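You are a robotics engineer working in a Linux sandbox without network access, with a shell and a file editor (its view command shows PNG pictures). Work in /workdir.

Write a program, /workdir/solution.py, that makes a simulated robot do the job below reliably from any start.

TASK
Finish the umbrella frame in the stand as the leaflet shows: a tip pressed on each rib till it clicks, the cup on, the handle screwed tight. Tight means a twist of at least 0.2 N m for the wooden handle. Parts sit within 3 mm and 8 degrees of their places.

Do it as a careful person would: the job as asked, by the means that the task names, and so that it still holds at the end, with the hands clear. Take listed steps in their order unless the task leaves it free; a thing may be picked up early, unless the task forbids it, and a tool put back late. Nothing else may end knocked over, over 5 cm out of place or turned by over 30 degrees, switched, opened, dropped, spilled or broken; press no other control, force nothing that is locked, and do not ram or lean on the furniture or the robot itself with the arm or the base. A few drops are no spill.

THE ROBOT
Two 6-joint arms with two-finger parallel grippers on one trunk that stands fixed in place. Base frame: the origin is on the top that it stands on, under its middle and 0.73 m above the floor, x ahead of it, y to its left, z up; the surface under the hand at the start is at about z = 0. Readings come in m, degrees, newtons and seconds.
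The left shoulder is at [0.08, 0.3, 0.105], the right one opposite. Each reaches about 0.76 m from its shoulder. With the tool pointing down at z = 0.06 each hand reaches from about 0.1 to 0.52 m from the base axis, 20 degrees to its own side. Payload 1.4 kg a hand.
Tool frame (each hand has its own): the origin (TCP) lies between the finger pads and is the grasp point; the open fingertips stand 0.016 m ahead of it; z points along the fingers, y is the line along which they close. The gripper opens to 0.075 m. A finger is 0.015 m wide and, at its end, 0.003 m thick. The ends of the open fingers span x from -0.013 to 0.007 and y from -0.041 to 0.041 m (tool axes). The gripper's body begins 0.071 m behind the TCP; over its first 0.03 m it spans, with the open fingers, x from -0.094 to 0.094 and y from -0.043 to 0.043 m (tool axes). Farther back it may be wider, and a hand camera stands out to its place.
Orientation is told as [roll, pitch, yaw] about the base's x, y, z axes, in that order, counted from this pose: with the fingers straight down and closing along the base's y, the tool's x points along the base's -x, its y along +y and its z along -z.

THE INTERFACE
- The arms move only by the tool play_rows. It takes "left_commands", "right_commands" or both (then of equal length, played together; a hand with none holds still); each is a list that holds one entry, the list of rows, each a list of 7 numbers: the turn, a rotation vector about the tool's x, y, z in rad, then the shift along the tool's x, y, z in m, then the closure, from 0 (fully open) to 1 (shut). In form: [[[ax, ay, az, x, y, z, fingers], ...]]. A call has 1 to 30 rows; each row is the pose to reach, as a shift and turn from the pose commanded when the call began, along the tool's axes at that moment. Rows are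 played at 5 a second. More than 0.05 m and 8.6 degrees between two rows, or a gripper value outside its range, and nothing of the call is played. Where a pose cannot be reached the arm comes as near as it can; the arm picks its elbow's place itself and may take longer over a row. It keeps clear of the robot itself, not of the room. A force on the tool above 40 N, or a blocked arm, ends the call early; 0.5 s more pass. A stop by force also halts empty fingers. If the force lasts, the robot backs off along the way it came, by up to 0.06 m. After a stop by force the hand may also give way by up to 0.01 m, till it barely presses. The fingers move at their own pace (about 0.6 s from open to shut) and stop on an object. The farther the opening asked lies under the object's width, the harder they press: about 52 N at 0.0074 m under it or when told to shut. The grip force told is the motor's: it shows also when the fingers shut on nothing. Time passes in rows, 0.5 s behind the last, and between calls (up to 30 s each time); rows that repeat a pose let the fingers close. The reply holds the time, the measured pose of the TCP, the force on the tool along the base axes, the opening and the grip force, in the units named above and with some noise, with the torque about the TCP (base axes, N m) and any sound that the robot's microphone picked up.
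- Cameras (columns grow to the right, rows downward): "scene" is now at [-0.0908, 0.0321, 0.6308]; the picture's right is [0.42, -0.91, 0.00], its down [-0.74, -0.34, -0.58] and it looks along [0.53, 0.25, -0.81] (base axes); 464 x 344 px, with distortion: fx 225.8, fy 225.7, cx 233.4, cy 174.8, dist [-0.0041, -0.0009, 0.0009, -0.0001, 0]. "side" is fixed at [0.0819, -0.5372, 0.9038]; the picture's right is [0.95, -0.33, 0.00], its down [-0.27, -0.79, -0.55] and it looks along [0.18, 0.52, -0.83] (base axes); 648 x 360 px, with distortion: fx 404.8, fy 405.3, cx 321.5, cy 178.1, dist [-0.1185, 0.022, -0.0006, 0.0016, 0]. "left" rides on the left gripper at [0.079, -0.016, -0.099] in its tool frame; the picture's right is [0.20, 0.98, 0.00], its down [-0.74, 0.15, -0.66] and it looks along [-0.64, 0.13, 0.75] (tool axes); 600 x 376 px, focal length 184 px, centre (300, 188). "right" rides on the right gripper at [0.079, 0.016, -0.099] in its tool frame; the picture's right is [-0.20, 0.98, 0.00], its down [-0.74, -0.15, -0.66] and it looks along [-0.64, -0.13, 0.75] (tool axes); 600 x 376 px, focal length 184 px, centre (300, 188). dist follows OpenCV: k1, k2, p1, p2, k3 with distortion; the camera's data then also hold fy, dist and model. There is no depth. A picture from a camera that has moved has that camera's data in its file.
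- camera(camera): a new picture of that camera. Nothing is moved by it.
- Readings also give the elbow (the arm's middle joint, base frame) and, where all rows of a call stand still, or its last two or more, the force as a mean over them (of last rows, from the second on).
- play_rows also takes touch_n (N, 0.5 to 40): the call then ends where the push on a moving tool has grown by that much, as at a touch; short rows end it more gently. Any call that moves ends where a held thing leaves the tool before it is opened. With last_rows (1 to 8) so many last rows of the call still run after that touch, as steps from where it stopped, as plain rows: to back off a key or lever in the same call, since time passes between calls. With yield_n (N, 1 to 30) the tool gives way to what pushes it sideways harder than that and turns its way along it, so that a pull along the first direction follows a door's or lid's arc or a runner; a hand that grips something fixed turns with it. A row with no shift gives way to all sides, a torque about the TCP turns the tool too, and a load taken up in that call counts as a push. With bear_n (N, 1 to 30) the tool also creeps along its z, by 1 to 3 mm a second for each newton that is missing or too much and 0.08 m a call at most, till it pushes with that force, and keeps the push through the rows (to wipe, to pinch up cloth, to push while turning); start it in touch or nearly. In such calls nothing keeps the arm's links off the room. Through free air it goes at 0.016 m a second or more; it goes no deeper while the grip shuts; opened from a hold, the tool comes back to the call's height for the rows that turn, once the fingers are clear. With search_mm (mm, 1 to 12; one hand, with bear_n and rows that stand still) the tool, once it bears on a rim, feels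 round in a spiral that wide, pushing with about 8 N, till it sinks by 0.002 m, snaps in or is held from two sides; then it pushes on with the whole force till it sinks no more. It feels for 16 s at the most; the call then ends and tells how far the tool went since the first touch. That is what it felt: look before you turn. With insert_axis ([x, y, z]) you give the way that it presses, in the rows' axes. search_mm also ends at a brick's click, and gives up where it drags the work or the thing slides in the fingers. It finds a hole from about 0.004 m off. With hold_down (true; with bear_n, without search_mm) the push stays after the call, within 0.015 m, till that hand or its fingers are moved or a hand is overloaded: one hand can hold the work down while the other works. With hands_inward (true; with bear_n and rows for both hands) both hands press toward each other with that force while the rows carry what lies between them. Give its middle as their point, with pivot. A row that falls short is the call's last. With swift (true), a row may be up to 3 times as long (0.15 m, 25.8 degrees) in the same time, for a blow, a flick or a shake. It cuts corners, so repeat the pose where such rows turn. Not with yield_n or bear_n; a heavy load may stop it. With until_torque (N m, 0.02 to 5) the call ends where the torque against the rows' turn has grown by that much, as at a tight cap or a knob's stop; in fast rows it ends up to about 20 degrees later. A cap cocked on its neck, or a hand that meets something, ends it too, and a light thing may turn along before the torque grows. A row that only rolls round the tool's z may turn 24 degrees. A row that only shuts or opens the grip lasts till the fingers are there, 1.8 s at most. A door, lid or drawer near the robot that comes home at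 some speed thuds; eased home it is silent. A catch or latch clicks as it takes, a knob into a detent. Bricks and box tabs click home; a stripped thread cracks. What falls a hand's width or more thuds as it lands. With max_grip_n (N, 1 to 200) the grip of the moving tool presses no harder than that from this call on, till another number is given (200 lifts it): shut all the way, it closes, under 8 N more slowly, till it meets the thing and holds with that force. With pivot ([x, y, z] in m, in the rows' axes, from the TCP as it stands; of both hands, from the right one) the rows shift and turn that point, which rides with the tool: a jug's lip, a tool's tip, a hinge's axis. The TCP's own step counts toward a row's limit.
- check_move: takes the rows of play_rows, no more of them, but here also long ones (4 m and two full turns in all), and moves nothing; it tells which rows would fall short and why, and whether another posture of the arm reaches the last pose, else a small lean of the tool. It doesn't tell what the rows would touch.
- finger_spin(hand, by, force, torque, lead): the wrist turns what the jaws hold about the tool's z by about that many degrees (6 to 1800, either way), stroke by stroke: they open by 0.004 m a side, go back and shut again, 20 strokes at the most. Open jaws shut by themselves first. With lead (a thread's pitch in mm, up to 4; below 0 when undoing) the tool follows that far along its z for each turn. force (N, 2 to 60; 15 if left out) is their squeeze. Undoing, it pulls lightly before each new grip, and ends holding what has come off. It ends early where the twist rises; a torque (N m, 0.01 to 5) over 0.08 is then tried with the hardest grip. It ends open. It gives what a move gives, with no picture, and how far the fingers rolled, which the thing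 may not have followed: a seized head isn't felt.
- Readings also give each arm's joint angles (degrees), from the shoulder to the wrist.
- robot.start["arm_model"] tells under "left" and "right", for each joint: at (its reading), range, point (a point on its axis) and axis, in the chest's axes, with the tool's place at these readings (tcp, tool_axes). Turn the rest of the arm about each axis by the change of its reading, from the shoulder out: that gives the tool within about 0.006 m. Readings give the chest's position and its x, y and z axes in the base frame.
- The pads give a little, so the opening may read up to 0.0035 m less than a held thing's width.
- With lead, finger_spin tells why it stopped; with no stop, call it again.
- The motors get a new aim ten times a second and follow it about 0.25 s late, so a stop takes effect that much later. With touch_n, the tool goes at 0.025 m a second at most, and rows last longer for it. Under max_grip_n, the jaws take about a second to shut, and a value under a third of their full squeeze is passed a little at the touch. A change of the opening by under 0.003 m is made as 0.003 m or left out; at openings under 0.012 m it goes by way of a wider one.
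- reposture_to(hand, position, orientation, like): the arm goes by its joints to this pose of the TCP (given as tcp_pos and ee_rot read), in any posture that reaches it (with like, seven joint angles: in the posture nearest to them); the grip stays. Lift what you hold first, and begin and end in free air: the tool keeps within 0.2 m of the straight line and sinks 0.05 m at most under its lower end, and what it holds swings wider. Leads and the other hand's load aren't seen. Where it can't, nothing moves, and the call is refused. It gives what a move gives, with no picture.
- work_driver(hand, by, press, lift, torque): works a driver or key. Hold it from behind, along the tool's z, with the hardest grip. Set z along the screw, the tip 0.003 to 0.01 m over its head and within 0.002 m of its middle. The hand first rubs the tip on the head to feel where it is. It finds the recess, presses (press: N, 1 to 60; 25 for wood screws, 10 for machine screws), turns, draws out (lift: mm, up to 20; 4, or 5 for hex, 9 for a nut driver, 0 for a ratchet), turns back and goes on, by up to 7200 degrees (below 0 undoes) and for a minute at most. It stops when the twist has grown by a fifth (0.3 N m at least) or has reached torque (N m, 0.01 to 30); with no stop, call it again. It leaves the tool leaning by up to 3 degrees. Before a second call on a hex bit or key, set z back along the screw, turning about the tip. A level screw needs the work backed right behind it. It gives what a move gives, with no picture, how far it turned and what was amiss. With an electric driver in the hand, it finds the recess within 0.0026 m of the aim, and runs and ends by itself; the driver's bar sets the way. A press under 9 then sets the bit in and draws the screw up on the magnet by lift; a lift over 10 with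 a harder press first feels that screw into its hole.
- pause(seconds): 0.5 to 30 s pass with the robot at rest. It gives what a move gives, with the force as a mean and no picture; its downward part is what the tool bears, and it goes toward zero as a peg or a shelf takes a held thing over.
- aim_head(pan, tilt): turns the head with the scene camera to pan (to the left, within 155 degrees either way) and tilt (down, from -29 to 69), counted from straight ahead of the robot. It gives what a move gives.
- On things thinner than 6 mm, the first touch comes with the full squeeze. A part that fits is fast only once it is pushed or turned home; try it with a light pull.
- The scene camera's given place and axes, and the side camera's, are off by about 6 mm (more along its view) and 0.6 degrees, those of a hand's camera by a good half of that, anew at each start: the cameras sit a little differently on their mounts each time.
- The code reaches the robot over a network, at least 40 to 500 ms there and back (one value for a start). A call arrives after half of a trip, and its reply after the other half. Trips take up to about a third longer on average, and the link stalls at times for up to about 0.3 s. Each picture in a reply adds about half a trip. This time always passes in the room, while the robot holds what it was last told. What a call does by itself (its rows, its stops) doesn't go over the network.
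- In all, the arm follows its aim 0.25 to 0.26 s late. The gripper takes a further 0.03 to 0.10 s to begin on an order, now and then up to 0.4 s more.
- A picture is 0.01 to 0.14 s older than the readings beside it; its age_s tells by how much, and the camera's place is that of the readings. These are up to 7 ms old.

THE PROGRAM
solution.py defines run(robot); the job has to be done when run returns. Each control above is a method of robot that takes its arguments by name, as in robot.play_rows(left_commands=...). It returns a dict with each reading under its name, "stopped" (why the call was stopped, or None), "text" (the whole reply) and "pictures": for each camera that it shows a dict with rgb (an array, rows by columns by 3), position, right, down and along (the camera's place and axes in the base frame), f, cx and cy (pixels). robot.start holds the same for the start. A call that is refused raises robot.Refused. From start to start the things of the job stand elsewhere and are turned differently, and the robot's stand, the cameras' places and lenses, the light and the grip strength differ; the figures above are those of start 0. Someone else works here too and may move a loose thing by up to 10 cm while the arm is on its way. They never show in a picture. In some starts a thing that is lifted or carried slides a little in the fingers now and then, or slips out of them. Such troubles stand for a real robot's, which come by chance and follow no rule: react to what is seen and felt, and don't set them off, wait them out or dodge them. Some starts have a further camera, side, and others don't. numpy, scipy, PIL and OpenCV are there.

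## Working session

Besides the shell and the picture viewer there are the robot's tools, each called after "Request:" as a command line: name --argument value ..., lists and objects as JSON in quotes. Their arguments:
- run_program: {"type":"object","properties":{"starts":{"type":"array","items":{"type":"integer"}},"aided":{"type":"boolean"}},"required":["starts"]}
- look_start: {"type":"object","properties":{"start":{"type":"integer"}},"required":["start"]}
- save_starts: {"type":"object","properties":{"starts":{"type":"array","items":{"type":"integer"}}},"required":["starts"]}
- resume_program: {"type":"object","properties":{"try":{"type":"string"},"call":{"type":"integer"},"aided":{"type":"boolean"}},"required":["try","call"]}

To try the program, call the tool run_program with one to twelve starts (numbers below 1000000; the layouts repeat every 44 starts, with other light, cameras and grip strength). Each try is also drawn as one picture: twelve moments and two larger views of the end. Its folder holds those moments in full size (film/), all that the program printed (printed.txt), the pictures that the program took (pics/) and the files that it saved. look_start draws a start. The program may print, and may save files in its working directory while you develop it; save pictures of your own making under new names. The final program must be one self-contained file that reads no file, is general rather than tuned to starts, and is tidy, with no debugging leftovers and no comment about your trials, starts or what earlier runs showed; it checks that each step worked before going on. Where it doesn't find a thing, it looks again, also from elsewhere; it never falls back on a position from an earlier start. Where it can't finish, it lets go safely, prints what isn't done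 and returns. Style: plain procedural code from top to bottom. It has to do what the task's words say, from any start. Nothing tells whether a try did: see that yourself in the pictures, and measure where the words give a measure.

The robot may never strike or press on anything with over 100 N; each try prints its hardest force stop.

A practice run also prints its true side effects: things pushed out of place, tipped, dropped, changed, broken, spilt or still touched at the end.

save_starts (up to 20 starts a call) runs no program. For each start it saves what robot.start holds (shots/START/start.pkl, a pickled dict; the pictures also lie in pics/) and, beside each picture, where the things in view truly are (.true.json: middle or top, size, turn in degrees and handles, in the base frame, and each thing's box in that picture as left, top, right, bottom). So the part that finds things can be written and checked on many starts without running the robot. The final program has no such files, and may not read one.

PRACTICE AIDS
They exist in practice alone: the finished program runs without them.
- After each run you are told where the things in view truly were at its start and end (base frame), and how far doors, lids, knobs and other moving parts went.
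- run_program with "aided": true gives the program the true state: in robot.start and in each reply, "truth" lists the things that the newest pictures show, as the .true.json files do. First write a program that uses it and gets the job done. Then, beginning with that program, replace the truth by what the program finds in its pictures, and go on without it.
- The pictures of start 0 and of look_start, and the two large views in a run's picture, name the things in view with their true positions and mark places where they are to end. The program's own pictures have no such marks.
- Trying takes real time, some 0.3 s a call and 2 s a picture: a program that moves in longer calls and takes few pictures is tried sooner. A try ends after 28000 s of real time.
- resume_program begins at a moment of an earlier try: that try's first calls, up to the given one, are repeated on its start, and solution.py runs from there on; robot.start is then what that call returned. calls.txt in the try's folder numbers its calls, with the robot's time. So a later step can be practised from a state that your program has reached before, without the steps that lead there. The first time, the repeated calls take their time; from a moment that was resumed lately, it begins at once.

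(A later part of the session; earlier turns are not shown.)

Request:
run_program --starts '[53,54,55,56,57,58,59,60,61,62]' --aided true

```text
start 53: the program ran to its end; ended at 1366 s after 806 calls; force stops 0; side effects: none; picture: runs/049_start53/film.png
truly, at the start (base frame, m): silver tip cup middle [0.29, -0.254, 0.016], turned -101.0 degrees; red rib tip middle [0.439, 0.077, 0.005], turned 104.0 degrees; red rib tip middle [0.312, 0.2, 0.026], turned -90.0 degrees; red rib tip middle [0.362, 0.2, 0.026], turned -90.0 degrees; red rib tip middle [0.362, 0.14, 0.026], turned -90.0 degrees; red rib tip middle [0.397, 0.151, 0.017], turned 93.0 degrees; red rib tip middle [0.399, 0.244, 0.005], turned 3.0 degrees; wooden handle middle [0.202, -0.196, 0.015], turned 139.0 degrees; tipping leaflet middle [0.563, -0.275, 0.133], turned -94.0 degrees; handle board middle [0.326, -0.2, 0.012], turned -83.0 degrees; tip board middle [0.337, 0.17, 0.01], turned -90.0 degrees; frame stand middle [0.337, -0.03, 0.105], turned -90.0 degrees
truly, at the end (base frame, m): silver tip cup middle [0.335, -0.032, 0.186], turned -50.0 degrees; red rib tip middle [0.374, -0.078, 0.186], turned 83.0 degrees; red rib tip middle [0.275, -0.028, 0.186], turned 147.0 degrees; red rib tip middle [0.295, 0.013, 0.186], turned -52.0 degrees; red rib tip middle [0.38, 0.007, 0.186], turned -129.0 degrees; red rib tip middle [0.394, -0.036, 0.186], turned -130.0 degrees; red rib tip middle [0.339, 0.027, 0.186], turned -130.0 degrees; red rib tip middle [0.331, -0.092, 0.186], turned 86.0 degrees; red rib tip middle [0.289, -0.072, 0.186], turned -98.0 degrees; wooden handle middle [0.335, -0.032, 0.225], turned 157.0 degrees
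Handle tightened; the twist read 0.52 N m.
The frame is finished.

start 54: the program ran to its end; ended at 2196 s after 1222 calls; force stops 0; side effects: none; picture: runs/049_start54/film.png
truly, at the start (base frame, m): silver tip cup middle [0.31, -0.203, 0.008], turned -36.0 degrees; red rib tip middle [0.561, 0.223, 0.005], turned -83.0 degrees; red rib tip middle [0.353, 0.193, 0.005], turned 150.0 degrees; red rib tip middle [0.362, 0.3, 0.026], turned -90.0 degrees; red rib tip middle [0.362, 0.24, 0.026], turned -90.0 degrees; red rib tip middle [0.412, 0.3, 0.026], turned -90.0 degrees; red rib tip middle [0.412, 0.24, 0.026], turned -90.0 degrees; red rib tip middle [0.175, 0.215, 0.005], turned -8.0 degrees; red rib tip middle [0.555, 0.038, 0.005], turned -18.0 degrees; wooden handle middle [0.258, 0.184, 0.015], turned 83.0 degrees; tip board middle [0.387, 0.27, 0.01], turned -90.0 degrees; tipping leaflet middle [0.617, -0.208, 0.133], turned -90.0 degrees; handle board middle [0.391, -0.094, 0.012], turned -84.0 degrees; frame stand middle [0.387, 0.07, 0.105], turned -90.0 degrees
truly, at the end (base frame, m): silver tip cup middle [0.388, 0.071, 0.186], turned 3.0 degrees; red rib tip middle [0.429, 0.114, 0.186], turned 163.0 degrees; red rib tip middle [0.387, 0.131, 0.186], turned 161.0 degrees; red rib tip middle [0.431, 0.029, 0.186], turned -125.0 degrees; red rib tip middle [0.346, 0.028, 0.186], turned 8.0 degrees; red rib tip middle [0.389, 0.011, 0.186], turned -50.0 degrees; red rib tip middle [0.448, 0.072, 0.186], turned -113.0 degrees; red rib tip middle [0.328, 0.07, 0.186], turned -161.0 degrees; red rib tip middle [0.345, 0.113, 0.186], turned -90.0 degrees; wooden handle middle [0.388, 0.071, 0.225], turned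 117.0 degrees
Handle tightened; the twist read 0.46 N m.
The frame is finished.

start 55: the program ran to its end; ended at 1451 s after 750 calls; force stops 0; side effects: none; picture: runs/049_start55/film.png
truly, at the start (base frame, m): silver tip cup middle [0.253, -0.214, 0.008], turned -49.0 degrees; red rib tip middle [0.359, 0.263, 0.005], turned -149.0 degrees; red rib tip middle [0.246, -0.11, 0.005], turned 162.0 degrees; red rib tip middle [0.362, 0.2, 0.026], turned -90.0 degrees; red rib tip middle [0.362, 0.14, 0.026], turned -90.0 degrees; red rib tip middle [0.412, 0.2, 0.026], turned -90.0 degrees; red rib tip middle [0.412, 0.14, 0.026], turned -90.0 degrees; red rib tip middle [0.529, -0.008, 0.005], turned 172.0 degrees; red rib tip middle [0.517, 0.045, 0.005], turned 50.0 degrees; wooden handle middle [0.279, -0.041, 0.015], turned 98.0 degrees; handle board middle [0.376, -0.21, 0.012], turned -85.0 degrees; tip board middle [0.387, 0.17, 0.01], turned -90.0 degrees; tipping leaflet middle [0.602, -0.277, 0.133], turned -86.0 degrees; frame stand middle [0.387, -0.03, 0.105], turned -90.0 degrees
truly, at the end (base frame, m): silver tip cup middle [0.388, -0.029, 0.186], turned -88.0 degrees; red rib tip middle [0.387, 0.031, 0.186], turned -177.0 degrees; red rib tip middle [0.431, -0.071, 0.186], turned 168.0 degrees; red rib tip middle [0.328, -0.03, 0.186], turned -48.0 degrees; red rib tip middle [0.389, -0.089, 0.186], turned -83.0 degrees; red rib tip middle [0.345, 0.012, 0.186], turned -47.0 degrees; red rib tip middle [0.346, -0.072, 0.186], turned -137.0 degrees; red rib tip middle [0.43, 0.014, 0.186], turned -174.0 degrees; red rib tip middle [0.448, -0.028, 0.186], turned 129.0 degrees; wooden handle middle [0.388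, -0.029, 0.225], turned 83.0 degrees
Handle tightened; the twist read 0.47 N m.
The frame is finished.

start 56: the program ran to its end; ended at 1277 s after 722 calls; force stops 0; side effects: none; picture: runs/049_start56/film.png
truly, at the start (base frame, m): silver tip cup middle [0.189, 0.087, 0.008], turned 60.0 degrees; red rib tip middle [0.229, -0.024, 0.005], turned 103.0 degrees; red rib tip middle [0.326, -0.069, 0.005], turned 17.0 degrees; red rib tip middle [0.312, 0.25, 0.026], turned -90.0 degrees; red rib tip middle [0.312, 0.19, 0.026], turned -90.0 degrees; red rib tip middle [0.362, 0.25, 0.026], turned -90.0 degrees; red rib tip middle [0.362, 0.19, 0.026], turned -90.0 degrees; red rib tip middle [0.418, 0.112, 0.005], turned -26.0 degrees; red rib tip middle [0.434, 0.217, 0.017], turned 0.0 degrees; wooden handle middle [0.44, -0.059, 0.015], turned -99.0 degrees; tip board middle [0.337, 0.22, 0.01], turned -90.0 degrees; tipping leaflet middle [0.572, -0.24, 0.133], turned -90.0 degrees; handle board middle [0.308, -0.164, 0.012], turned -106.0 degrees; frame stand middle [0.337, 0.02, 0.105], turned -90.0 degrees
truly, at the end (base frame, m): silver tip cup middle [0.337, 0.02, 0.186], turned 108.0 degrees; red rib tip middle [0.397, 0.02, 0.186], turned 121.0 degrees; red rib tip middle [0.337, -0.04, 0.186], turned 158.0 degrees; red rib tip middle [0.277, 0.02, 0.186], turned -138.0 degrees; red rib tip middle [0.379, 0.062, 0.186], turned -126.0 degrees; red rib tip middle [0.295, 0.062, 0.186], turned 162.0 degrees; red rib tip middle [0.337, 0.08, 0.186], turned -126.0 degrees; red rib tip middle [0.295, -0.022, 0.186], turned -158.0 degrees; wooden handle middle [0.337, 0.02, 0.225], turned 118.0 degrees
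Handle tightened; the twist read 0.48 N m.
The frame is finished.

start 57: the program ran to its end; ended at 1313 s after 751 calls; force stops 0; side effects: none; picture: runs/049_start57/film.png
truly, at the start (base frame, m): silver tip cup middle [0.227, -0.035, 0.008], turned 73.0 degrees; red rib tip middle [0.26, -0.257, 0.005], turned -46.0 degrees; red rib tip middle [0.245, 0.05, 0.005], turned -80.0 degrees; red rib tip middle [0.362, 0.1, 0.026], turned -90.0 degrees; red rib tip middle [0.362, 0.04, 0.026], turned -90.0 degrees; red rib tip middle [0.412, 0.1, 0.026], turned -90.0 degrees; red rib tip middle [0.412, 0.04, 0.026], turned -90.0 degrees; red rib tip middle [0.515, -0.063, 0.005], turned -101.0 degrees; red rib tip middle [0.148, 0.105, 0.005], turned 164.0 degrees; wooden handle middle [0.278, -0.133, 0.015], turned 117.0 degrees; handle board middle [0.389, -0.321, 0.012], turned -73.0 degrees; frame stand middle [0.387, -0.13, 0.105], turned -90.0 degrees; tipping leaflet middle [0.614, -0.414, 0.133], turned -85.0 degrees; tip board middle [0.387, 0.07, 0.01], turned -90.0 degrees
truly, at the end (base frame, m): silver tip cup middle [0.388, -0.13, 0.186], turned 66.0 degrees; red rib tip middle [0.429, -0.174, 0.186], turned -177.0 degrees; red rib tip middle [0.387, -0.191, 0.186], turned -86.0 degrees; red rib tip middle [0.388, -0.071, 0.186], turned -139.0 degrees; red rib tip middle [0.447, -0.131, 0.186], turned -67.0 degrees; red rib tip middle [0.346, -0.088, 0.186], turned -154.0 degrees; red rib tip middle [0.43, -0.089, 0.186], turned -67.0 degrees; red rib tip middle [0.344, -0.172, 0.186], turned -141.0 degrees; red rib tip middle [0.327, -0.13, 0.186], turned 132.0 degrees; wooden handle middle [0.387, -0.131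, 0.225], turned -145.0 degrees
Handle tightened; the twist read 0.47 N m.
The frame is finished.

start 58: the program ran to its end; ended at 1686 s after 829 calls; force stops 0; side effects: none; picture: runs/049_start58/film.png
truly, at the start (base frame, m): silver tip cup middle [0.382, -0.175, 0.014], turned 129.0 degrees; red rib tip middle [0.168, 0.031, 0.005], turned 138.0 degrees; red rib tip middle [0.362, 0.2, 0.026], turned -90.0 degrees; red rib tip middle [0.362, 0.14, 0.026], turned -90.0 degrees; red rib tip middle [0.412, 0.2, 0.026], turned -90.0 degrees; red rib tip middle [0.412, 0.14, 0.026], turned -90.0 degrees; red rib tip middle [0.308, 0.285, 0.005], turned 6.0 degrees; wooden handle middle [0.514, 0.013, 0.015], turned -68.0 degrees; handle board middle [0.391, -0.233, 0.012], turned -85.0 degrees; tip board middle [0.387, 0.17, 0.01], turned -90.0 degrees; tipping leaflet middle [0.604, -0.288, 0.133], turned -96.0 degrees; frame stand middle [0.387, -0.03, 0.105], turned -90.0 degrees
truly, at the end (base frame, m): silver tip cup middle [0.387, -0.031, 0.186], turned 103.0 degrees; red rib tip middle [0.344, -0.072, 0.186], turned 173.0 degrees; red rib tip middle [0.326, -0.03, 0.186], turned 74.0 degrees; red rib tip middle [0.446, -0.031, 0.186], turned -115.0 degrees; red rib tip middle [0.429, 0.011, 0.186], turned -127.0 degrees; red rib tip middle [0.428, -0.073, 0.186], turned -115.0 degrees; red rib tip middle [0.387, 0.03, 0.186], turned -127.0 degrees; red rib tip middle [0.386, -0.09, 0.186], turned 87.0 degrees; red rib tip middle [0.345, 0.013, 0.186], turned -168.0 degrees; wooden handle middle [0.386, -0.03, 0.225], turned 119.0 degrees
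Handle tightened; the twist read 0.48 N m.
The frame is finished.

start 59: the program ran to its end; ended at 1464 s after 859 calls; force stops 0; side effects: none; picture: runs/049_start59/film.png
truly, at the start (base frame, m): silver tip cup middle [0.237, -0.095, 0.008], turned 2.0 degrees; red rib tip middle [0.508, -0.028, 0.005], turned 136.0 degrees; red rib tip middle [0.236, 0.157, 0.005], turned 32.0 degrees; red rib tip middle [0.362, 0.15, 0.026], turned -90.0 degrees; red rib tip middle [0.362, 0.09, 0.026], turned -90.0 degrees; red rib tip middle [0.412, 0.15, 0.026], turned -90.0 degrees; red rib tip middle [0.412, 0.09, 0.026], turned -90.0 degrees; red rib tip middle [0.626, -0.001, 0.005], turned 59.0 degrees; red rib tip middle [0.279, -0.176, 0.005], turned -92.0 degrees; wooden handle middle [0.427, -0.35, 0.015], turned -67.0 degrees; handle board middle [0.376, -0.277, 0.012], turned -105.0 degrees; tip board middle [0.387, 0.12, 0.01], turned -90.0 degrees; tipping leaflet middle [0.618, -0.312, 0.133], turned -86.0 degrees; frame stand middle [0.387, -0.08, 0.105], turned -90.0 degrees
truly, at the end (base frame, m): silver tip cup middle [0.388, -0.08, 0.186], turned 38.0 degrees; red rib tip middle [0.345, -0.122, 0.186], turned 136.0 degrees; red rib tip middle [0.387, -0.14, 0.186], turned 38.0 degrees; red rib tip middle [0.345, -0.038, 0.186], turned -138.0 degrees; red rib tip middle [0.388, -0.02, 0.186], turned -33.0 degrees; red rib tip middle [0.43, -0.038, 0.186], turned -129.0 degrees; red rib tip middle [0.327, -0.08, 0.186], turned -45.0 degrees; red rib tip middle [0.447, -0.081, 0.186], turned 138.0 degrees; red rib tip middle [0.429, -0.123, 0.186], turned -57.0 degrees; wooden handle middle [0.387, -0.08, 0.225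], turned 17.0 degrees
Handle tightened; the twist read 0.47 N m.
The frame is finished.

start 60: the program ran to its end; ended at 1492 s after 799 calls; force stops 0; side effects: none; picture: runs/049_start60/film.png
truly, at the start (base frame, m): silver tip cup middle [0.326, -0.286, 0.008], turned 76.0 degrees; red rib tip middle [0.1, 0.151, 0.005], turned -131.0 degrees; red rib tip middle [0.179, 0.094, 0.005], turned 23.0 degrees; red rib tip middle [0.262, 0.2, 0.026], turned -90.0 degrees; red rib tip middle [0.262, 0.14, 0.026], turned -90.0 degrees; red rib tip middle [0.312, 0.2, 0.026], turned -90.0 degrees; red rib tip middle [0.312, 0.14, 0.026], turned -90.0 degrees; red rib tip middle [0.447, 0.017, 0.005], turned 70.0 degrees; red rib tip middle [0.144, -0.037, 0.005], turned -54.0 degrees; wooden handle middle [0.441, 0.055, 0.015], turned -26.0 degrees; tipping leaflet middle [0.521, -0.299, 0.133], turned -87.0 degrees; handle board middle [0.301, -0.207, 0.012], turned -96.0 degrees; tip board middle [0.287, 0.17, 0.01], turned -90.0 degrees; frame stand middle [0.287, -0.03, 0.105], turned -90.0 degrees
truly, at the end (base frame, m): silver tip cup middle [0.287, -0.03, 0.186], turned 94.0 degrees; red rib tip middle [0.287, 0.03, 0.186], turned 102.0 degrees; red rib tip middle [0.329, 0.012, 0.186], turned 109.0 degrees; red rib tip middle [0.329, -0.073, 0.186], turned -169.0 degrees; red rib tip middle [0.347, -0.031, 0.186], turned -33.0 degrees; red rib tip middle [0.286, -0.09, 0.186], turned -100.0 degrees; red rib tip middle [0.244, -0.072, 0.186], turned -151.0 degrees; red rib tip middle [0.245, 0.013, 0.186], turned -179.0 degrees; red rib tip middle [0.227, -0.03, 0.186], turned -134.0 degrees; wooden handle middle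 [0.287, -0.03, 0.225], turned -146.0 degrees
Handle tightened; the twist read 0.46 N m.
The frame is finished.

start 61: the program ran to its end; ended at 1061 s after 659 calls; force stops 0; side effects: none; picture: runs/049_start61/film.png
truly, at the start (base frame, m): silver tip cup middle [0.131, 0.107, 0.008], turned 29.0 degrees; red rib tip middle [0.46, 0.467, 0.005], turned 119.0 degrees; red rib tip middle [0.473, 0.218, 0.005], turned 83.0 degrees; red rib tip middle [0.312, 0.35, 0.026], turned -90.0 degrees; red rib tip middle [0.312, 0.29, 0.026], turned -90.0 degrees; red rib tip middle [0.389, 0.214, 0.005], turned 125.0 degrees; red rib tip middle [0.519, 0.277, 0.005], turned 74.0 degrees; wooden handle middle [0.158, -0.042, 0.015], turned 111.0 degrees; tip board middle [0.287, 0.32, 0.01], turned -90.0 degrees; tipping leaflet middle [0.518, -0.168, 0.133], turned -92.0 degrees; frame stand middle [0.287, 0.12, 0.105], turned -90.0 degrees; handle board middle [0.312, -0.04, 0.012], turned -89.0 degrees
truly, at the end (base frame, m): silver tip cup middle [0.287, 0.12, 0.186], turned 23.0 degrees; red rib tip middle [0.245, 0.163, 0.186], turned 118.0 degrees; red rib tip middle [0.287, 0.06, 0.186], turned 127.0 degrees; red rib tip middle [0.347, 0.12, 0.186], turned -96.0 degrees; red rib tip middle [0.329, 0.078, 0.186], turned -156.0 degrees; red rib tip middle [0.329, 0.162, 0.186], turned -114.0 degrees; red rib tip middle [0.287, 0.18, 0.186], turned -114.0 degrees; red rib tip middle [0.227, 0.12, 0.186], turned 163.0 degrees; red rib tip middle [0.244, 0.078, 0.186], turned 148.0 degrees; wooden handle middle [0.287, 0.12, 0.225], turned 133.0 degrees; tip board middle [0.285, 0.32, 0.01], turned -90.0 degrees
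Handle tightened; the twist read 0.49 N m.
The frame is finished.

start 62: the program ran to its end; ended at 1597 s after 943 calls; force stops 0; side effects: none; picture: runs/049_start62/film.png
truly, at the start (base frame, m): silver tip cup middle [0.173, -0.096, 0.008], turned -23.0 degrees; red rib tip middle [0.331, 0.034, 0.005], turned 114.0 degrees; red rib tip middle [0.124, 0.163, 0.005], turned 0.0 degrees; red rib tip middle [0.212, 0.25, 0.026], turned -90.0 degrees; red rib tip middle [0.212, 0.19, 0.026], turned -90.0 degrees; red rib tip middle [0.262, 0.25, 0.026], turned -90.0 degrees; red rib tip middle [0.262, 0.19, 0.026], turned -90.0 degrees; red rib tip middle [0.375, 0.107, 0.005], turned -85.0 degrees; red rib tip middle [0.446, 0.052, 0.005], turned -45.0 degrees; wooden handle middle [0.12, -0.183, 0.015], turned -29.0 degrees; tipping leaflet middle [0.452, -0.263, 0.133], turned -88.0 degrees; handle board middle [0.241, -0.175, 0.012], turned -92.0 degrees; tip board middle [0.237, 0.22, 0.01], turned -90.0 degrees; frame stand middle [0.237, 0.02, 0.105], turned -90.0 degrees
truly, at the end (base frame, m): silver tip cup middle [0.237, 0.02, 0.186], turned 6.0 degrees; red rib tip middle [0.195, -0.022, 0.186], turned -142.0 degrees; red rib tip middle [0.177, 0.02, 0.186], turned 152.0 degrees; red rib tip middle [0.297, 0.02, 0.186], turned -63.0 degrees; red rib tip middle [0.279, -0.022, 0.186], turned -138.0 degrees; red rib tip middle [0.237, -0.04, 0.186], turned 180.0 degrees; red rib tip middle [0.279, 0.062, 0.186], turned -138.0 degrees; red rib tip middle [0.237, 0.08, 0.186], turned 91.0 degrees; red rib tip middle [0.195, 0.062, 0.186], turned -101.0 degrees; wooden handle middle [0.237, 0.02, 0.225], turned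 -124.0 degrees
Handle tightened; the twist read 0.51 N m.
The frame is finished.
```

```bash
cd /workdir/dev; for s in 53 54 55 56 57 58 59 60 61 62; do echo "##### $s"; P="LOST|SEARCH|SET DOWN|NOT CAUGHT|NO WAY|NUDGE|Error|REFUSED|STOP|REGRIP|STAND" W=150 ./sm2 049 $s | grep -v "torque grew" | grep -v "arm was blocked;" | head -24; done; cat someone.py | head -40
```

```text
##### 53
[287] REGRIP left 5 0.51 yaw 300 lean 40 179.0
[364] STAND -3.0 [-2.9 -2.2 0. ]
[388] SET DOWN left 1.05 [366.4 294. 17. ]
[492] NOT CAUGHT
[511] NOT CAUGHT
[556] REGRIP left 7 0.51 yaw 312 lean 40 180.9
[596] SEARCH cup [ 0.0928 -0.35 0.011 ]
##### 54
[154] STOP stopped in row 12 (left hand): the held thing left the tool; the commanded pose is now the measured one []
[154] LOST left [407.7 111.9 318.5]
[154] SEARCH tip [0.4077 0.1119 0.3185]
[293] STOP None ["right hand out of reach, approached as far as the arm can: row 3 (row 3:  the robot's body; short by 0.004 m)"]
[500] SET DOWN left 1.19 [160.3 134.2 18. ]
[585] SET DOWN left 1.18 [208.5 115.1 16.1]
[587] STOP stopped in row 6 (left hand): the held thing left the tool; the commanded pose is now the measured one []
[587] LOST left [619. 93.6 189.1]
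[587] SEARCH tip [0.619 0.0936 0.1891]
[628] SET DOWN left 1.19 [236.1 315. 19. ]
[663] STAND 2.0 [-0.9 0.8 -0. ]
##### 55
[357] SET DOWN left 1.11 [323.4 303. 18.5]
[371] SEARCH tip [0.3277 0.3008 0.0055]
[457] SET DOWN left 1.04 [201.8 53.9 18.6]
[618] NOT CAUGHT
[633] NOT CAUGHT
##### 56
[420] SET DOWN left 0.73 [187.7 397.8 17.7]
[455] SET DOWN left 0.88 [156.2 -91.6 17.9]
##### 57
[342] REGRIP right 6 0.46 yaw 12 lean 28 179.0
[498] SEARCH cup [ 0.426 -0.1177 0.0222]
[593] SET DOWN left 1.19 [149.4 -20.8 28.8]
##### 58
[378] NO WAY left [ 70.9364 11.8737 125.8829 -69.3084 145.7431 -19.626 ]
[468] SET DOWN left 1.05 [326. 323.7 16.2]
[597] SET DOWN left 1.19 [220.3 10.9 17.7]
##### 59
[408] SET DOWN right 1.19 [170.4 -99.9 17.6]
[507] SET DOWN left 1.18 [ 245.7 -229.4 17.9]
[574] REFUSED anchor
[595] SET DOWN left 0.99 [213.6 167. 17.1]
##### 60
[98] NOT CAUGHT
[118] NOT CAUGHT
[219] REGRIP right 6 0.52 yaw 36 lean 28 179.4
[335] SEARCH tip [0.1795 0.0948 0.0051]
[364] STOP None ["left hand out of reach, approached as far as the arm can: row 5 (row 5:  the robot's body; short by 0.006 m)"]
[381] STOP None ["left hand out of reach, approached as far as the arm can: row 2 (row 2:  the robot's body; short by 0.005 m)"]
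##### 61
[374] REGRIP left 6 0.58 yaw 324 lean 28 178.8
##### 62
[105] NOT CAUGHT
[126] NOT CAUGHT
[308] NO WAY right [ 90.1672 45.7699 57.0234 76.7993 95.297 -92.7383]
[319] STOP None ["right hand out of reach, approached as far as the arm can: row 4 (row 4:  the robot's body; short by 0.003 m)"]
[415] STAND -1.0 [-3.8 -1.7 0. ]
[444] NOT CAUGHT
[497] STAND 1.5 [4.3 2.1 0. ]
[538] REGRIP right 4 0.59 yaw 72 lean 28 178.5
[587] SET DOWN right 1.16 [ 310.5 -276. 18.6]
[652] REGRIP right 5 0.58 yaw 60 lean 28 178.6
[753] STOP None ["left hand out of reach, approached as far as the arm can: row 2 (row 2:  the robot's body; short by 0.004 m)"]
[775] STOP None ["left hand out of reach, approached as far as the arm can: row 2 (row 2:  the robot's body; short by 0.003 m)"]
[802] SET DOWN right 1.19 [ 211.7 -336.1 22.2]
import sys, pickle, glob, numpy as np
for run in sys.argv[1:]:
    try: L = pickle.load(open(run + "/log.pkl", "rb"))
    except Exception as e: continue
    known = []  # name, centre, idx
    tcp = None
    trail = []
    for i, e in enumerate(L):
        if "left_tcp_pos" in e: trail.append((i, np.array(e["left_tcp_pos"]), np.array(e["right_tcp_pos"])))
        for t in e.get("truth", []):
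            c = np.array(t["centre"])
            same = [k for k in known if k[0] == t["name"] and np.linalg.norm(k[1] - c) < 0.012]
            if same:
                same[0][1] = c; same[0][2] = i
            else:
                near = min([min(np.linalg.norm(a - c), np.linalg.norm(b - c)) for j, a, b in trail[-3:]] or [9])
                n = sum(k[0] == t["name"] for k in known)
                if i > 3 and near > 0.06 and c[2] < 0.15 and (t["name"] != "red rib tip" or i > 50):
                    print(run, i, t["name"], c, "hand", round(near, 2), [(k[1].tolist(), k[2]) for k in known if k[0] == t["name"] and np.linalg.norm(k[1] - c) < 0.11][:2])
                known.append([t["name"], c, i])
    del L
```

Request:
run_program --starts '[63,64,65,66,67,68,69,71,72,73,74,76]' --aided true

```text
start 63: the program ran to its end; ended at 1140 s after 755 calls; force stops 0; side effects: none; picture: runs/050_start63/film.png
truly, at the start (base frame, m): silver tip cup middle [0.478, 0.03, 0.008], turned -21.0 degrees; red rib tip middle [0.208, 0.274, 0.005], turned -161.0 degrees; red rib tip middle [0.525, 0.266, 0.005], turned 153.0 degrees; red rib tip middle [0.312, 0.2, 0.026], turned -90.0 degrees; red rib tip middle [0.312, 0.14, 0.026], turned -90.0 degrees; red rib tip middle [0.362, 0.2, 0.026], turned -90.0 degrees; red rib tip middle [0.362, 0.14, 0.026], turned -90.0 degrees; red rib tip middle [0.206, 0.162, 0.005], turned 62.0 degrees; red rib tip middle [0.169, 0.196, 0.005], turned 149.0 degrees; wooden handle middle [0.156, -0.02, 0.015], turned 154.0 degrees; tipping leaflet middle [0.557, -0.301, 0.133], turned -83.0 degrees; handle board middle [0.338, -0.191, 0.012], turned -101.0 degrees; tip board middle [0.337, 0.17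, 0.01], turned -90.0 degrees; frame stand middle [0.337, -0.03, 0.105], turned -90.0 degrees
truly, at the end (base frame, m): silver tip cup middle [0.341, -0.027, 0.186], turned 34.0 degrees; red rib tip middle [0.335, 0.033, 0.186], turned 135.0 degrees; red rib tip middle [0.379, 0.02, 0.186], turned 107.0 degrees; red rib tip middle [0.294, 0.012, 0.186], turned -133.0 degrees; red rib tip middle [0.302, -0.072, 0.186], turned -144.0 degrees; red rib tip middle [0.281, -0.031, 0.186], turned -145.0 degrees; red rib tip middle [0.345, -0.086, 0.186], turned -94.0 degrees; red rib tip middle [0.386, -0.065, 0.186], turned -10.0 degrees; red rib tip middle [0.4, -0.021, 0.186], turned 111.0 degrees; wooden handle middle [0.34, -0.026, 0.225], turned -122.0 degrees
Handle tightened; the twist read 0.49 N m.
The frame is finished.

start 64: the program ran to its end; ended at 1742 s after 988 calls; force stops 0; side effects: none; picture: runs/050_start64/film.png
truly, at the start (base frame, m): silver tip cup middle [0.145, -0.101, 0.008], turned 9.0 degrees; red rib tip middle [0.125, 0.223, 0.005], turned 126.0 degrees; red rib tip middle [0.133, 0.056, 0.005], turned -128.0 degrees; red rib tip middle [0.262, 0.2, 0.026], turned -90.0 degrees; red rib tip middle [0.262, 0.14, 0.026], turned -90.0 degrees; red rib tip middle [0.312, 0.2, 0.026], turned -90.0 degrees; red rib tip middle [0.312, 0.14, 0.026], turned -90.0 degrees; red rib tip middle [0.225, 0.188, 0.017], turned 110.0 degrees; red rib tip middle [0.184, 0.101, 0.005], turned -119.0 degrees; wooden handle middle [0.204, -0.153, 0.015], turned -78.0 degrees; tipping leaflet middle [0.518, -0.262, 0.133], turned -94.0 degrees; handle board middle [0.276, -0.231, 0.012], turned -97.0 degrees; tip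 board middle [0.287, 0.17, 0.01], turned -90.0 degrees; frame stand middle [0.287, -0.03, 0.105], turned -90.0 degrees
truly, at the end (base frame, m): silver tip cup middle [0.287, -0.03, 0.186], turned 26.0 degrees; red rib tip middle [0.287, -0.09, 0.186], turned 171.0 degrees; red rib tip middle [0.329, -0.072, 0.186], turned -41.0 degrees; red rib tip middle [0.287, 0.03, 0.186], turned -138.0 degrees; red rib tip middle [0.245, 0.012, 0.186], turned -90.0 degrees; red rib tip middle [0.347, -0.03, 0.186], turned -138.0 degrees; red rib tip middle [0.329, 0.012, 0.186], turned -57.0 degrees; red rib tip middle [0.227, -0.03, 0.186], turned 146.0 degrees; red rib tip middle [0.245, -0.072, 0.186], turned -59.0 degrees; wooden handle middle [0.287, -0.03, 0.225], turned -121.0 degrees
Handle tightened; the twist read 0.50 N m.
The frame is finished.

start 65: the program ran to its end; ended at 1660 s after 882 calls; force stops 0; side effects: none; picture: runs/050_start65/film.png
truly, at the start (base frame, m): silver tip cup middle [0.246, -0.154, 0.015], turned -28.0 degrees; red rib tip middle [0.389, 0.22, 0.017], turned -147.0 degrees; red rib tip middle [0.463, 0.051, 0.005], turned -129.0 degrees; red rib tip middle [0.312, 0.25, 0.026], turned -90.0 degrees; red rib tip middle [0.312, 0.19, 0.026], turned -90.0 degrees; red rib tip middle [0.362, 0.25, 0.026], turned -90.0 degrees; red rib tip middle [0.362, 0.19, 0.026], turned -90.0 degrees; red rib tip middle [0.364, 0.107, 0.005], turned -137.0 degrees; wooden handle middle [0.359, -0.07, 0.015], turned 115.0 degrees; tip board middle [0.337, 0.22, 0.01], turned -90.0 degrees; tipping leaflet middle [0.555, -0.213, 0.133], turned -91.0 degrees; handle board middle [0.333, -0.169, 0.012], turned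 -86.0 degrees; frame stand middle [0.337, 0.02, 0.105], turned -90.0 degrees
truly, at the end (base frame, m): silver tip cup middle [0.246, -0.154, 0.015], turned -28.0 degrees; red rib tip middle [0.337, 0.08, 0.186], turned 94.0 degrees; red rib tip middle [0.277, 0.02, 0.186], turned 110.0 degrees; red rib tip middle [0.397, 0.02, 0.186], turned -126.0 degrees; red rib tip middle [0.379, -0.022, 0.186], turned -138.0 degrees; red rib tip middle [0.337, -0.04, 0.186], turned -48.0 degrees; red rib tip middle [0.379, 0.062, 0.186], turned -126.0 degrees; red rib tip middle [0.388, 0.026, 0.02], turned -70.0 degrees; red rib tip middle [0.294, -0.022, 0.186], turned -163.0 degrees; wooden handle middle [0.359, -0.069, 0.015], turned 110.0 degrees
Not done: 1 of the tips; the cup; the handle; screwing the handle tight.

start 66: the program ran to its end; ended at 1087 s after 666 calls; force stops 0; side effects: none; picture: runs/050_start66/film.png
truly, at the start (base frame, m): silver tip cup middle [0.15, 0.139, 0.008], turned 129.0 degrees; red rib tip middle [0.289, 0.385, 0.005], turned -149.0 degrees; red rib tip middle [0.468, 0.345, 0.005], turned 19.0 degrees; red rib tip middle [0.262, 0.3, 0.026], turned -90.0 degrees; red rib tip middle [0.262, 0.24, 0.026], turned -90.0 degrees; red rib tip middle [0.312, 0.3, 0.026], turned -90.0 degrees; red rib tip middle [0.312, 0.24, 0.026], turned -90.0 degrees; red rib tip middle [0.388, 0.4, 0.005], turned 50.0 degrees; red rib tip middle [0.213, 0.422, 0.005], turned -166.0 degrees; wooden handle middle [0.285, -0.154, 0.027], turned -3.0 degrees; tip board middle [0.287, 0.27, 0.01], turned -90.0 degrees; tipping leaflet middle [0.508, -0.175, 0.133], turned -94.0 degrees; handle board middle [0.263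, -0.111, 0.012], turned -106.0 degrees; frame stand middle [0.287, 0.07, 0.105], turned -90.0 degrees
truly, at the end (base frame, m): silver tip cup middle [0.287, 0.07, 0.186], turned 81.0 degrees; red rib tip middle [0.227, 0.07, 0.186], turned -153.0 degrees; red rib tip middle [0.245, 0.028, 0.186], turned 179.0 degrees; red rib tip middle [0.347, 0.07, 0.186], turned -156.0 degrees; red rib tip middle [0.329, 0.028, 0.186], turned -153.0 degrees; red rib tip middle [0.329, 0.112, 0.186], turned -126.0 degrees; red rib tip middle [0.287, 0.01, 0.186], turned -48.0 degrees; red rib tip middle [0.287, 0.13, 0.186], turned 80.0 degrees; red rib tip middle [0.245, 0.112, 0.186], turned -155.0 degrees; wooden handle middle [0.287, 0.07, 0.225], turned 121.0 degrees
Handle tightened; the twist read 0.54 N m.
The frame is finished.

start 67: the program ran to its end; ended at 1393 s after 715 calls; force stops 0; side effects: none; picture: runs/050_start67/film.png
truly, at the start (base frame, m): silver tip cup middle [0.256, -0.196, 0.008], turned -126.0 degrees; red rib tip middle [0.484, 0.053, 0.005], turned 163.0 degrees; red rib tip middle [0.247, 0.296, 0.005], turned 88.0 degrees; red rib tip middle [0.362, 0.2, 0.026], turned -90.0 degrees; red rib tip middle [0.362, 0.14, 0.026], turned -90.0 degrees; red rib tip middle [0.412, 0.2, 0.026], turned -90.0 degrees; red rib tip middle [0.412, 0.14, 0.026], turned -90.0 degrees; red rib tip middle [0.327, 0.153, 0.017], turned -99.0 degrees; red rib tip middle [0.252, 0.094, 0.005], turned -23.0 degrees; wooden handle middle [0.337, -0.286, 0.015], turned 2.0 degrees; handle board middle [0.363, -0.21, 0.012], turned -75.0 degrees; tip board middle [0.387, 0.17, 0.01], turned -90.0 degrees; tipping leaflet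 middle [0.623, -0.303, 0.133], turned -88.0 degrees; frame stand middle [0.387, -0.03, 0.105], turned -90.0 degrees
truly, at the end (base frame, m): silver tip cup middle [0.387, -0.03, 0.186], turned -129.0 degrees; red rib tip middle [0.429, -0.073, 0.186], turned 145.0 degrees; red rib tip middle [0.344, -0.072, 0.186], turned 143.0 degrees; red rib tip middle [0.447, -0.03, 0.186], turned -114.0 degrees; red rib tip middle [0.429, 0.012, 0.186], turned -126.0 degrees; red rib tip middle [0.387, 0.03, 0.186], turned -127.0 degrees; red rib tip middle [0.345, 0.012, 0.186], turned -34.0 degrees; red rib tip middle [0.327, -0.03, 0.186], turned 130.0 degrees; red rib tip middle [0.387, -0.09, 0.186], turned -128.0 degrees; wooden handle middle [0.387, -0.03, 0.225], turned -99.0 degrees
Handle tightened; the twist read 0.49 N m.
The frame is finished.

start 68: the program ran to its end; ended at 1244 s after 864 calls; force stops 0; side effects: none; picture: runs/050_start68/film.png
truly, at the start (base frame, m): silver tip cup middle [0.266, -0.056, 0.008], turned 2.0 degrees; red rib tip middle [0.387, 0.411, 0.005], turned -89.0 degrees; red rib tip middle [0.503, 0.14, 0.005], turned -116.0 degrees; red rib tip middle [0.364, 0.305, 0.026], turned -94.0 degrees; red rib tip middle [0.36, 0.245, 0.026], turned -94.0 degrees; red rib tip middle [0.414, 0.302, 0.026], turned -94.0 degrees; red rib tip middle [0.41, 0.242, 0.026], turned -94.0 degrees; red rib tip middle [0.195, 0.209, 0.005], turned 141.0 degrees; red rib tip middle [0.463, 0.39, 0.005], turned -166.0 degrees; wooden handle middle [0.455, -0.055, 0.015], turned -156.0 degrees; tip board middle [0.387, 0.273, 0.01], turned -94.0 degrees; handle board middle [0.379, -0.133, 0.012], turned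 -91.0 degrees; frame stand middle [0.387, 0.07, 0.105], turned -90.0 degrees; tipping leaflet middle [0.631, -0.209, 0.133], turned -89.0 degrees
truly, at the end (base frame, m): silver tip cup middle [0.386, 0.071, 0.186], turned -36.0 degrees; red rib tip middle [0.388, 0.132, 0.186], turned -174.0 degrees; red rib tip middle [0.345, 0.116, 0.186], turned 162.0 degrees; red rib tip middle [0.426, 0.028, 0.186], turned -57.0 degrees; red rib tip middle [0.446, 0.069, 0.186], turned -120.0 degrees; red rib tip middle [0.383, 0.012, 0.186], turned -132.0 degrees; red rib tip middle [0.43, 0.113, 0.186], turned -120.0 degrees; red rib tip middle [0.326, 0.074, 0.186], turned 154.0 degrees; red rib tip middle [0.342, 0.031, 0.186], turned -178.0 degrees; wooden handle middle [0.386, 0.072, 0.225], turned -150.0 degrees
Handle tightened; the twist read 0.52 N m.
The frame is finished.

start 69: the program ran to its end; ended at 2186 s after 1087 calls; force stops 1, the hardest at 40 N; side effects: none; picture: runs/050_start69/film.png
truly, at the start (base frame, m): silver tip cup middle [0.084, -0.04, 0.008], turned 78.0 degrees; red rib tip middle [0.356, 0.353, 0.005], turned 119.0 degrees; red rib tip middle [0.106, 0.154, 0.005], turned -33.0 degrees; red rib tip middle [0.212, 0.25, 0.026], turned -90.0 degrees; red rib tip middle [0.212, 0.19, 0.026], turned -90.0 degrees; red rib tip middle [0.262, 0.25, 0.026], turned -90.0 degrees; red rib tip middle [0.288, 0.321, 0.005], turned -71.0 degrees; red rib tip middle [0.037, 0.092, 0.005], turned 25.0 degrees; wooden handle middle [0.1, 0.066, 0.015], turned -26.0 degrees; tipping leaflet middle [0.462, -0.227, 0.133], turned -90.0 degrees; handle board middle [0.219, -0.148, 0.012], turned -96.0 degrees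; tip board middle [0.237, 0.22, 0.01], turned -90.0 degrees; frame stand middle [0.237, 0.02, 0.105], turned -90.0 degrees
truly, at the end (base frame, m): silver tip cup middle [0.237, 0.02, 0.186], turned 17.0 degrees; red rib tip middle [0.237, 0.08, 0.186], turned 38.0 degrees; red rib tip middle [0.194, -0.022, 0.186], turned 86.0 degrees; red rib tip middle [0.237, -0.04, 0.186], turned 180.0 degrees; red rib tip middle [0.279, 0.062, 0.186], turned -33.0 degrees; red rib tip middle [0.279, -0.022, 0.186], turned -76.0 degrees; red rib tip middle [0.297, 0.02, 0.186], turned -34.0 degrees; red rib tip middle [0.195, 0.063, 0.186], turned 123.0 degrees; red rib tip middle [0.177, 0.02, 0.186], turned -172.0 degrees; wooden handle middle [0.237, 0.02, 0.225], turned 153.0 degrees
Handle tightened; the twist read 0.50 N m.
The frame is finished.

start 71: the program ran to its end; ended at 1701 s after 842 calls; force stops 1, the hardest at 40 N; side effects: none; picture: runs/050_start71/film.png
truly, at the start (base frame, m): silver tip cup middle [0.409, -0.034, 0.008], turned 90.0 degrees; red rib tip middle [0.155, 0.284, 0.005], turned -79.0 degrees; red rib tip middle [0.312, 0.3, 0.026], turned -90.0 degrees; red rib tip middle [0.312, 0.24, 0.026], turned -90.0 degrees; red rib tip middle [0.362, 0.3, 0.026], turned -90.0 degrees; red rib tip middle [0.362, 0.24, 0.026], turned -90.0 degrees; red rib tip middle [0.215, 0.128, 0.005], turned 11.0 degrees; red rib tip middle [0.479, 0.114, 0.005], turned 117.0 degrees; wooden handle middle [0.24, -0.057, 0.015], turned -20.0 degrees; tip board middle [0.337, 0.27, 0.01], turned -90.0 degrees; tipping leaflet middle [0.581, -0.199, 0.133], turned -91.0 degrees; handle board middle [0.315, -0.129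, 0.012], turned -91.0 degrees; frame stand middle [0.337, 0.07, 0.105], turned -90.0 degrees
truly, at the end (base frame, m): silver tip cup middle [0.336, 0.071, 0.186], turned 15.0 degrees; red rib tip middle [0.276, 0.073, 0.186], turned 104.0 degrees; red rib tip middle [0.295, 0.115, 0.186], turned 169.0 degrees; red rib tip middle [0.377, 0.028, 0.186], turned -143.0 degrees; red rib tip middle [0.38, 0.112, 0.186], turned -116.0 degrees; red rib tip middle [0.396, 0.07, 0.186], turned 156.0 degrees; red rib tip middle [0.338, 0.131, 0.186], turned -142.0 degrees; red rib tip middle [0.335, 0.011, 0.186], turned 161.0 degrees; red rib tip middle [0.293, 0.03, 0.186], turned 139.0 degrees; wooden handle middle [0.336, 0.071, 0.225], turned -151.0 degrees
Handle tightened; the twist read 0.47 N m.
The frame is finished.

start 72: the program ran to its end; ended at 1371 s after 745 calls; force stops 0; side effects: none; picture: runs/050_start72/film.png
truly, at the start (base frame, m): silver tip cup middle [0.256, -0.1, 0.015], turned -21.0 degrees; red rib tip middle [0.187, 0.131, 0.005], turned -112.0 degrees; red rib tip middle [0.443, 0.118, 0.005], turned -136.0 degrees; red rib tip middle [0.312, 0.3, 0.026], turned -90.0 degrees; red rib tip middle [0.312, 0.24, 0.026], turned -90.0 degrees; red rib tip middle [0.362, 0.3, 0.026], turned -90.0 degrees; red rib tip middle [0.362, 0.24, 0.026], turned -90.0 degrees; red rib tip middle [0.299, 0.403, 0.005], turned -15.0 degrees; red rib tip middle [0.239, 0.394, 0.005], turned 29.0 degrees; wooden handle middle [0.408, -0.057, 0.026], turned 131.0 degrees; tip board middle [0.337, 0.27, 0.01], turned -90.0 degrees; tipping leaflet middle [0.567, -0.183, 0.133], turned -88.0 degrees; handle board middle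 [0.345, -0.091, 0.012], turned -92.0 degrees; frame stand middle [0.337, 0.07, 0.105], turned -90.0 degrees
truly, at the end (base frame, m): silver tip cup middle [0.335, 0.073, 0.186], turned -81.0 degrees; red rib tip middle [0.339, 0.134, 0.186], turned 143.0 degrees; red rib tip middle [0.275, 0.079, 0.186], turned 155.0 degrees; red rib tip middle [0.38, 0.113, 0.186], turned -118.0 degrees; red rib tip middle [0.394, 0.069, 0.186], turned -41.0 degrees; red rib tip middle [0.33, 0.014, 0.186], turned 157.0 degrees; red rib tip middle [0.373, 0.028, 0.186], turned -130.0 degrees; red rib tip middle [0.296, 0.119, 0.186], turned 147.0 degrees; red rib tip middle [0.289, 0.035, 0.186], turned 22.0 degrees; wooden handle middle [0.334, 0.074, 0.225], turned -79.0 degrees
Handle tightened; the twist read 0.49 N m.
The frame is finished.

start 73: the program ran to its end; ended at 1610 s after 988 calls; force stops 0; side effects: none; picture: runs/050_start73/film.png
truly, at the start (base frame, m): silver tip cup middle [0.157, 0.008, 0.008], turned -140.0 degrees; red rib tip middle [0.306, 0.247, 0.005], turned 80.0 degrees; red rib tip middle [0.376, 0.034, 0.005], turned 134.0 degrees; red rib tip middle [0.262, 0.2, 0.026], turned -90.0 degrees; red rib tip middle [0.312, 0.2, 0.026], turned -90.0 degrees; red rib tip middle [0.312, 0.14, 0.026], turned -90.0 degrees; red rib tip middle [0.28, 0.096, 0.005], turned -176.0 degrees; red rib tip middle [0.433, 0.192, 0.005], turned 164.0 degrees; wooden handle middle [0.335, -0.155, 0.024], turned 42.0 degrees; tipping leaflet middle [0.523, -0.309, 0.133], turned -87.0 degrees; handle board middle [0.263, -0.212, 0.012], turned -73.0 degrees; tip board middle [0.287, 0.17, 0.01], turned -90.0 degrees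; frame stand middle [0.287, -0.03, 0.105], turned -90.0 degrees
truly, at the end (base frame, m): silver tip cup middle [0.276, -0.037, 0.186], turned -147.0 degrees; red rib tip middle [0.217, -0.024, 0.186], turned -34.0 degrees; red rib tip middle [0.243, 0.014, 0.186], turned 90.0 degrees; red rib tip middle [0.335, -0.049, 0.186], turned -174.0 degrees; red rib tip middle [0.309, -0.087, 0.186], turned -90.0 degrees; red rib tip middle [0.226, -0.069, 0.186], turned -87.0 degrees; red rib tip middle [0.263, -0.095, 0.186], turned -102.0 degrees; red rib tip middle [0.326, -0.004, 0.186], turned 141.0 degrees; red rib tip middle [0.288, 0.022, 0.186], turned 117.0 degrees; wooden handle middle [0.276, -0.037, 0.225], turned 89.0 degrees
Handle tightened; the twist read 0.46 N m.
The frame is finished.

start 74: the program ran to its end; ended at 1303 s after 806 calls; force stops 0; side effects: none; picture: runs/050_start74/film.png
truly, at the start (base frame, m): silver tip cup middle [0.211, 0.147, 0.008], turned 17.0 degrees; red rib tip middle [0.176, 0.12, 0.005], turned -25.0 degrees; red rib tip middle [0.312, 0.3, 0.026], turned -90.0 degrees; red rib tip middle [0.312, 0.24, 0.026], turned -90.0 degrees; red rib tip middle [0.362, 0.3, 0.026], turned -90.0 degrees; red rib tip middle [0.362, 0.24, 0.026], turned -90.0 degrees; red rib tip middle [0.231, 0.269, 0.005], turned 169.0 degrees; red rib tip middle [0.433, 0.132, 0.005], turned -104.0 degrees; wooden handle middle [0.417, -0.091, 0.015], turned 31.0 degrees; tip board middle [0.337, 0.27, 0.01], turned -90.0 degrees; tipping leaflet middle [0.572, -0.19, 0.133], turned -90.0 degrees; handle board middle [0.31, -0.128, 0.012], turned -108.0 degrees; frame stand middle [0.337, 0.07, 0.105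], turned -90.0 degrees
truly, at the end (base frame, m): silver tip cup middle [0.337, 0.071, 0.186], turned -20.0 degrees; red rib tip middle [0.337, 0.13, 0.186], turned 104.0 degrees; red rib tip middle [0.45, 0.274, 0.005], turned 118.0 degrees; red rib tip middle [0.294, 0.028, 0.186], turned -138.0 degrees; red rib tip middle [0.295, 0.113, 0.186], turned -126.0 degrees; red rib tip middle [0.277, 0.07, 0.186], turned -138.0 degrees; red rib tip middle [0.337, 0.01, 0.186], turned -138.0 degrees; red rib tip middle [0.397, 0.07, 0.186], turned 144.0 degrees; red rib tip middle [0.379, 0.028, 0.186], turned 110.0 degrees; wooden handle middle [0.337, 0.07, 0.225], turned 139.0 degrees
Handle tightened; the twist read 0.49 N m.
Not done: pressing the tip on rib 1 till it clicks.

start 76: the program ran to its end; ended at 1200 s after 706 calls; force stops 0; side effects: none; picture: runs/050_start76/film.png
truly, at the start (base frame, m): silver tip cup middle [0.317, -0.243, 0.015], turned -12.0 degrees; red rib tip middle [0.178, -0.066, 0.005], turned 115.0 degrees; red rib tip middle [0.224, -0.073, 0.005], turned 130.0 degrees; red rib tip middle [0.362, 0.2, 0.026], turned -90.0 degrees; red rib tip middle [0.362, 0.14, 0.026], turned -90.0 degrees; red rib tip middle [0.412, 0.2, 0.026], turned -90.0 degrees; red rib tip middle [0.412, 0.14, 0.026], turned -90.0 degrees; red rib tip middle [0.241, -0.018, 0.005], turned 103.0 degrees; red rib tip middle [0.063, 0.043, 0.005], turned 159.0 degrees; wooden handle middle [0.265, 0.008, 0.015], turned -10.0 degrees; handle board middle [0.39, -0.204, 0.012], turned -95.0 degrees; tip board middle [0.387, 0.17, 0.01], turned -90.0 degrees; tipping leaflet middle [0.628, -0.27, 0.133], turned -91.0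 degrees; frame stand middle [0.387, -0.03, 0.105], turned -90.0 degrees
truly, at the end (base frame, m): silver tip cup middle [0.387, -0.03, 0.186], turned 101.0 degrees; red rib tip middle [0.429, -0.072, 0.186], turned -161.0 degrees; red rib tip middle [0.387, 0.03, 0.186], turned 97.0 degrees; red rib tip middle [0.345, 0.012, 0.186], turned -138.0 degrees; red rib tip middle [0.387, -0.09, 0.186], turned -84.0 degrees; red rib tip middle [0.345, -0.072, 0.186], turned -48.0 degrees; red rib tip middle [0.327, -0.03, 0.186], turned -48.0 degrees; red rib tip middle [0.447, -0.03, 0.186], turned 101.0 degrees; red rib tip middle [0.437, -0.001, 0.161], turned -155.0 degrees; wooden handle middle [0.387, -0.03, 0.225], turned -166.0 degrees
Handle tightened; the twist read 0.49 N m.
Not done: pressing the tip on rib 1 till it clicks.
```

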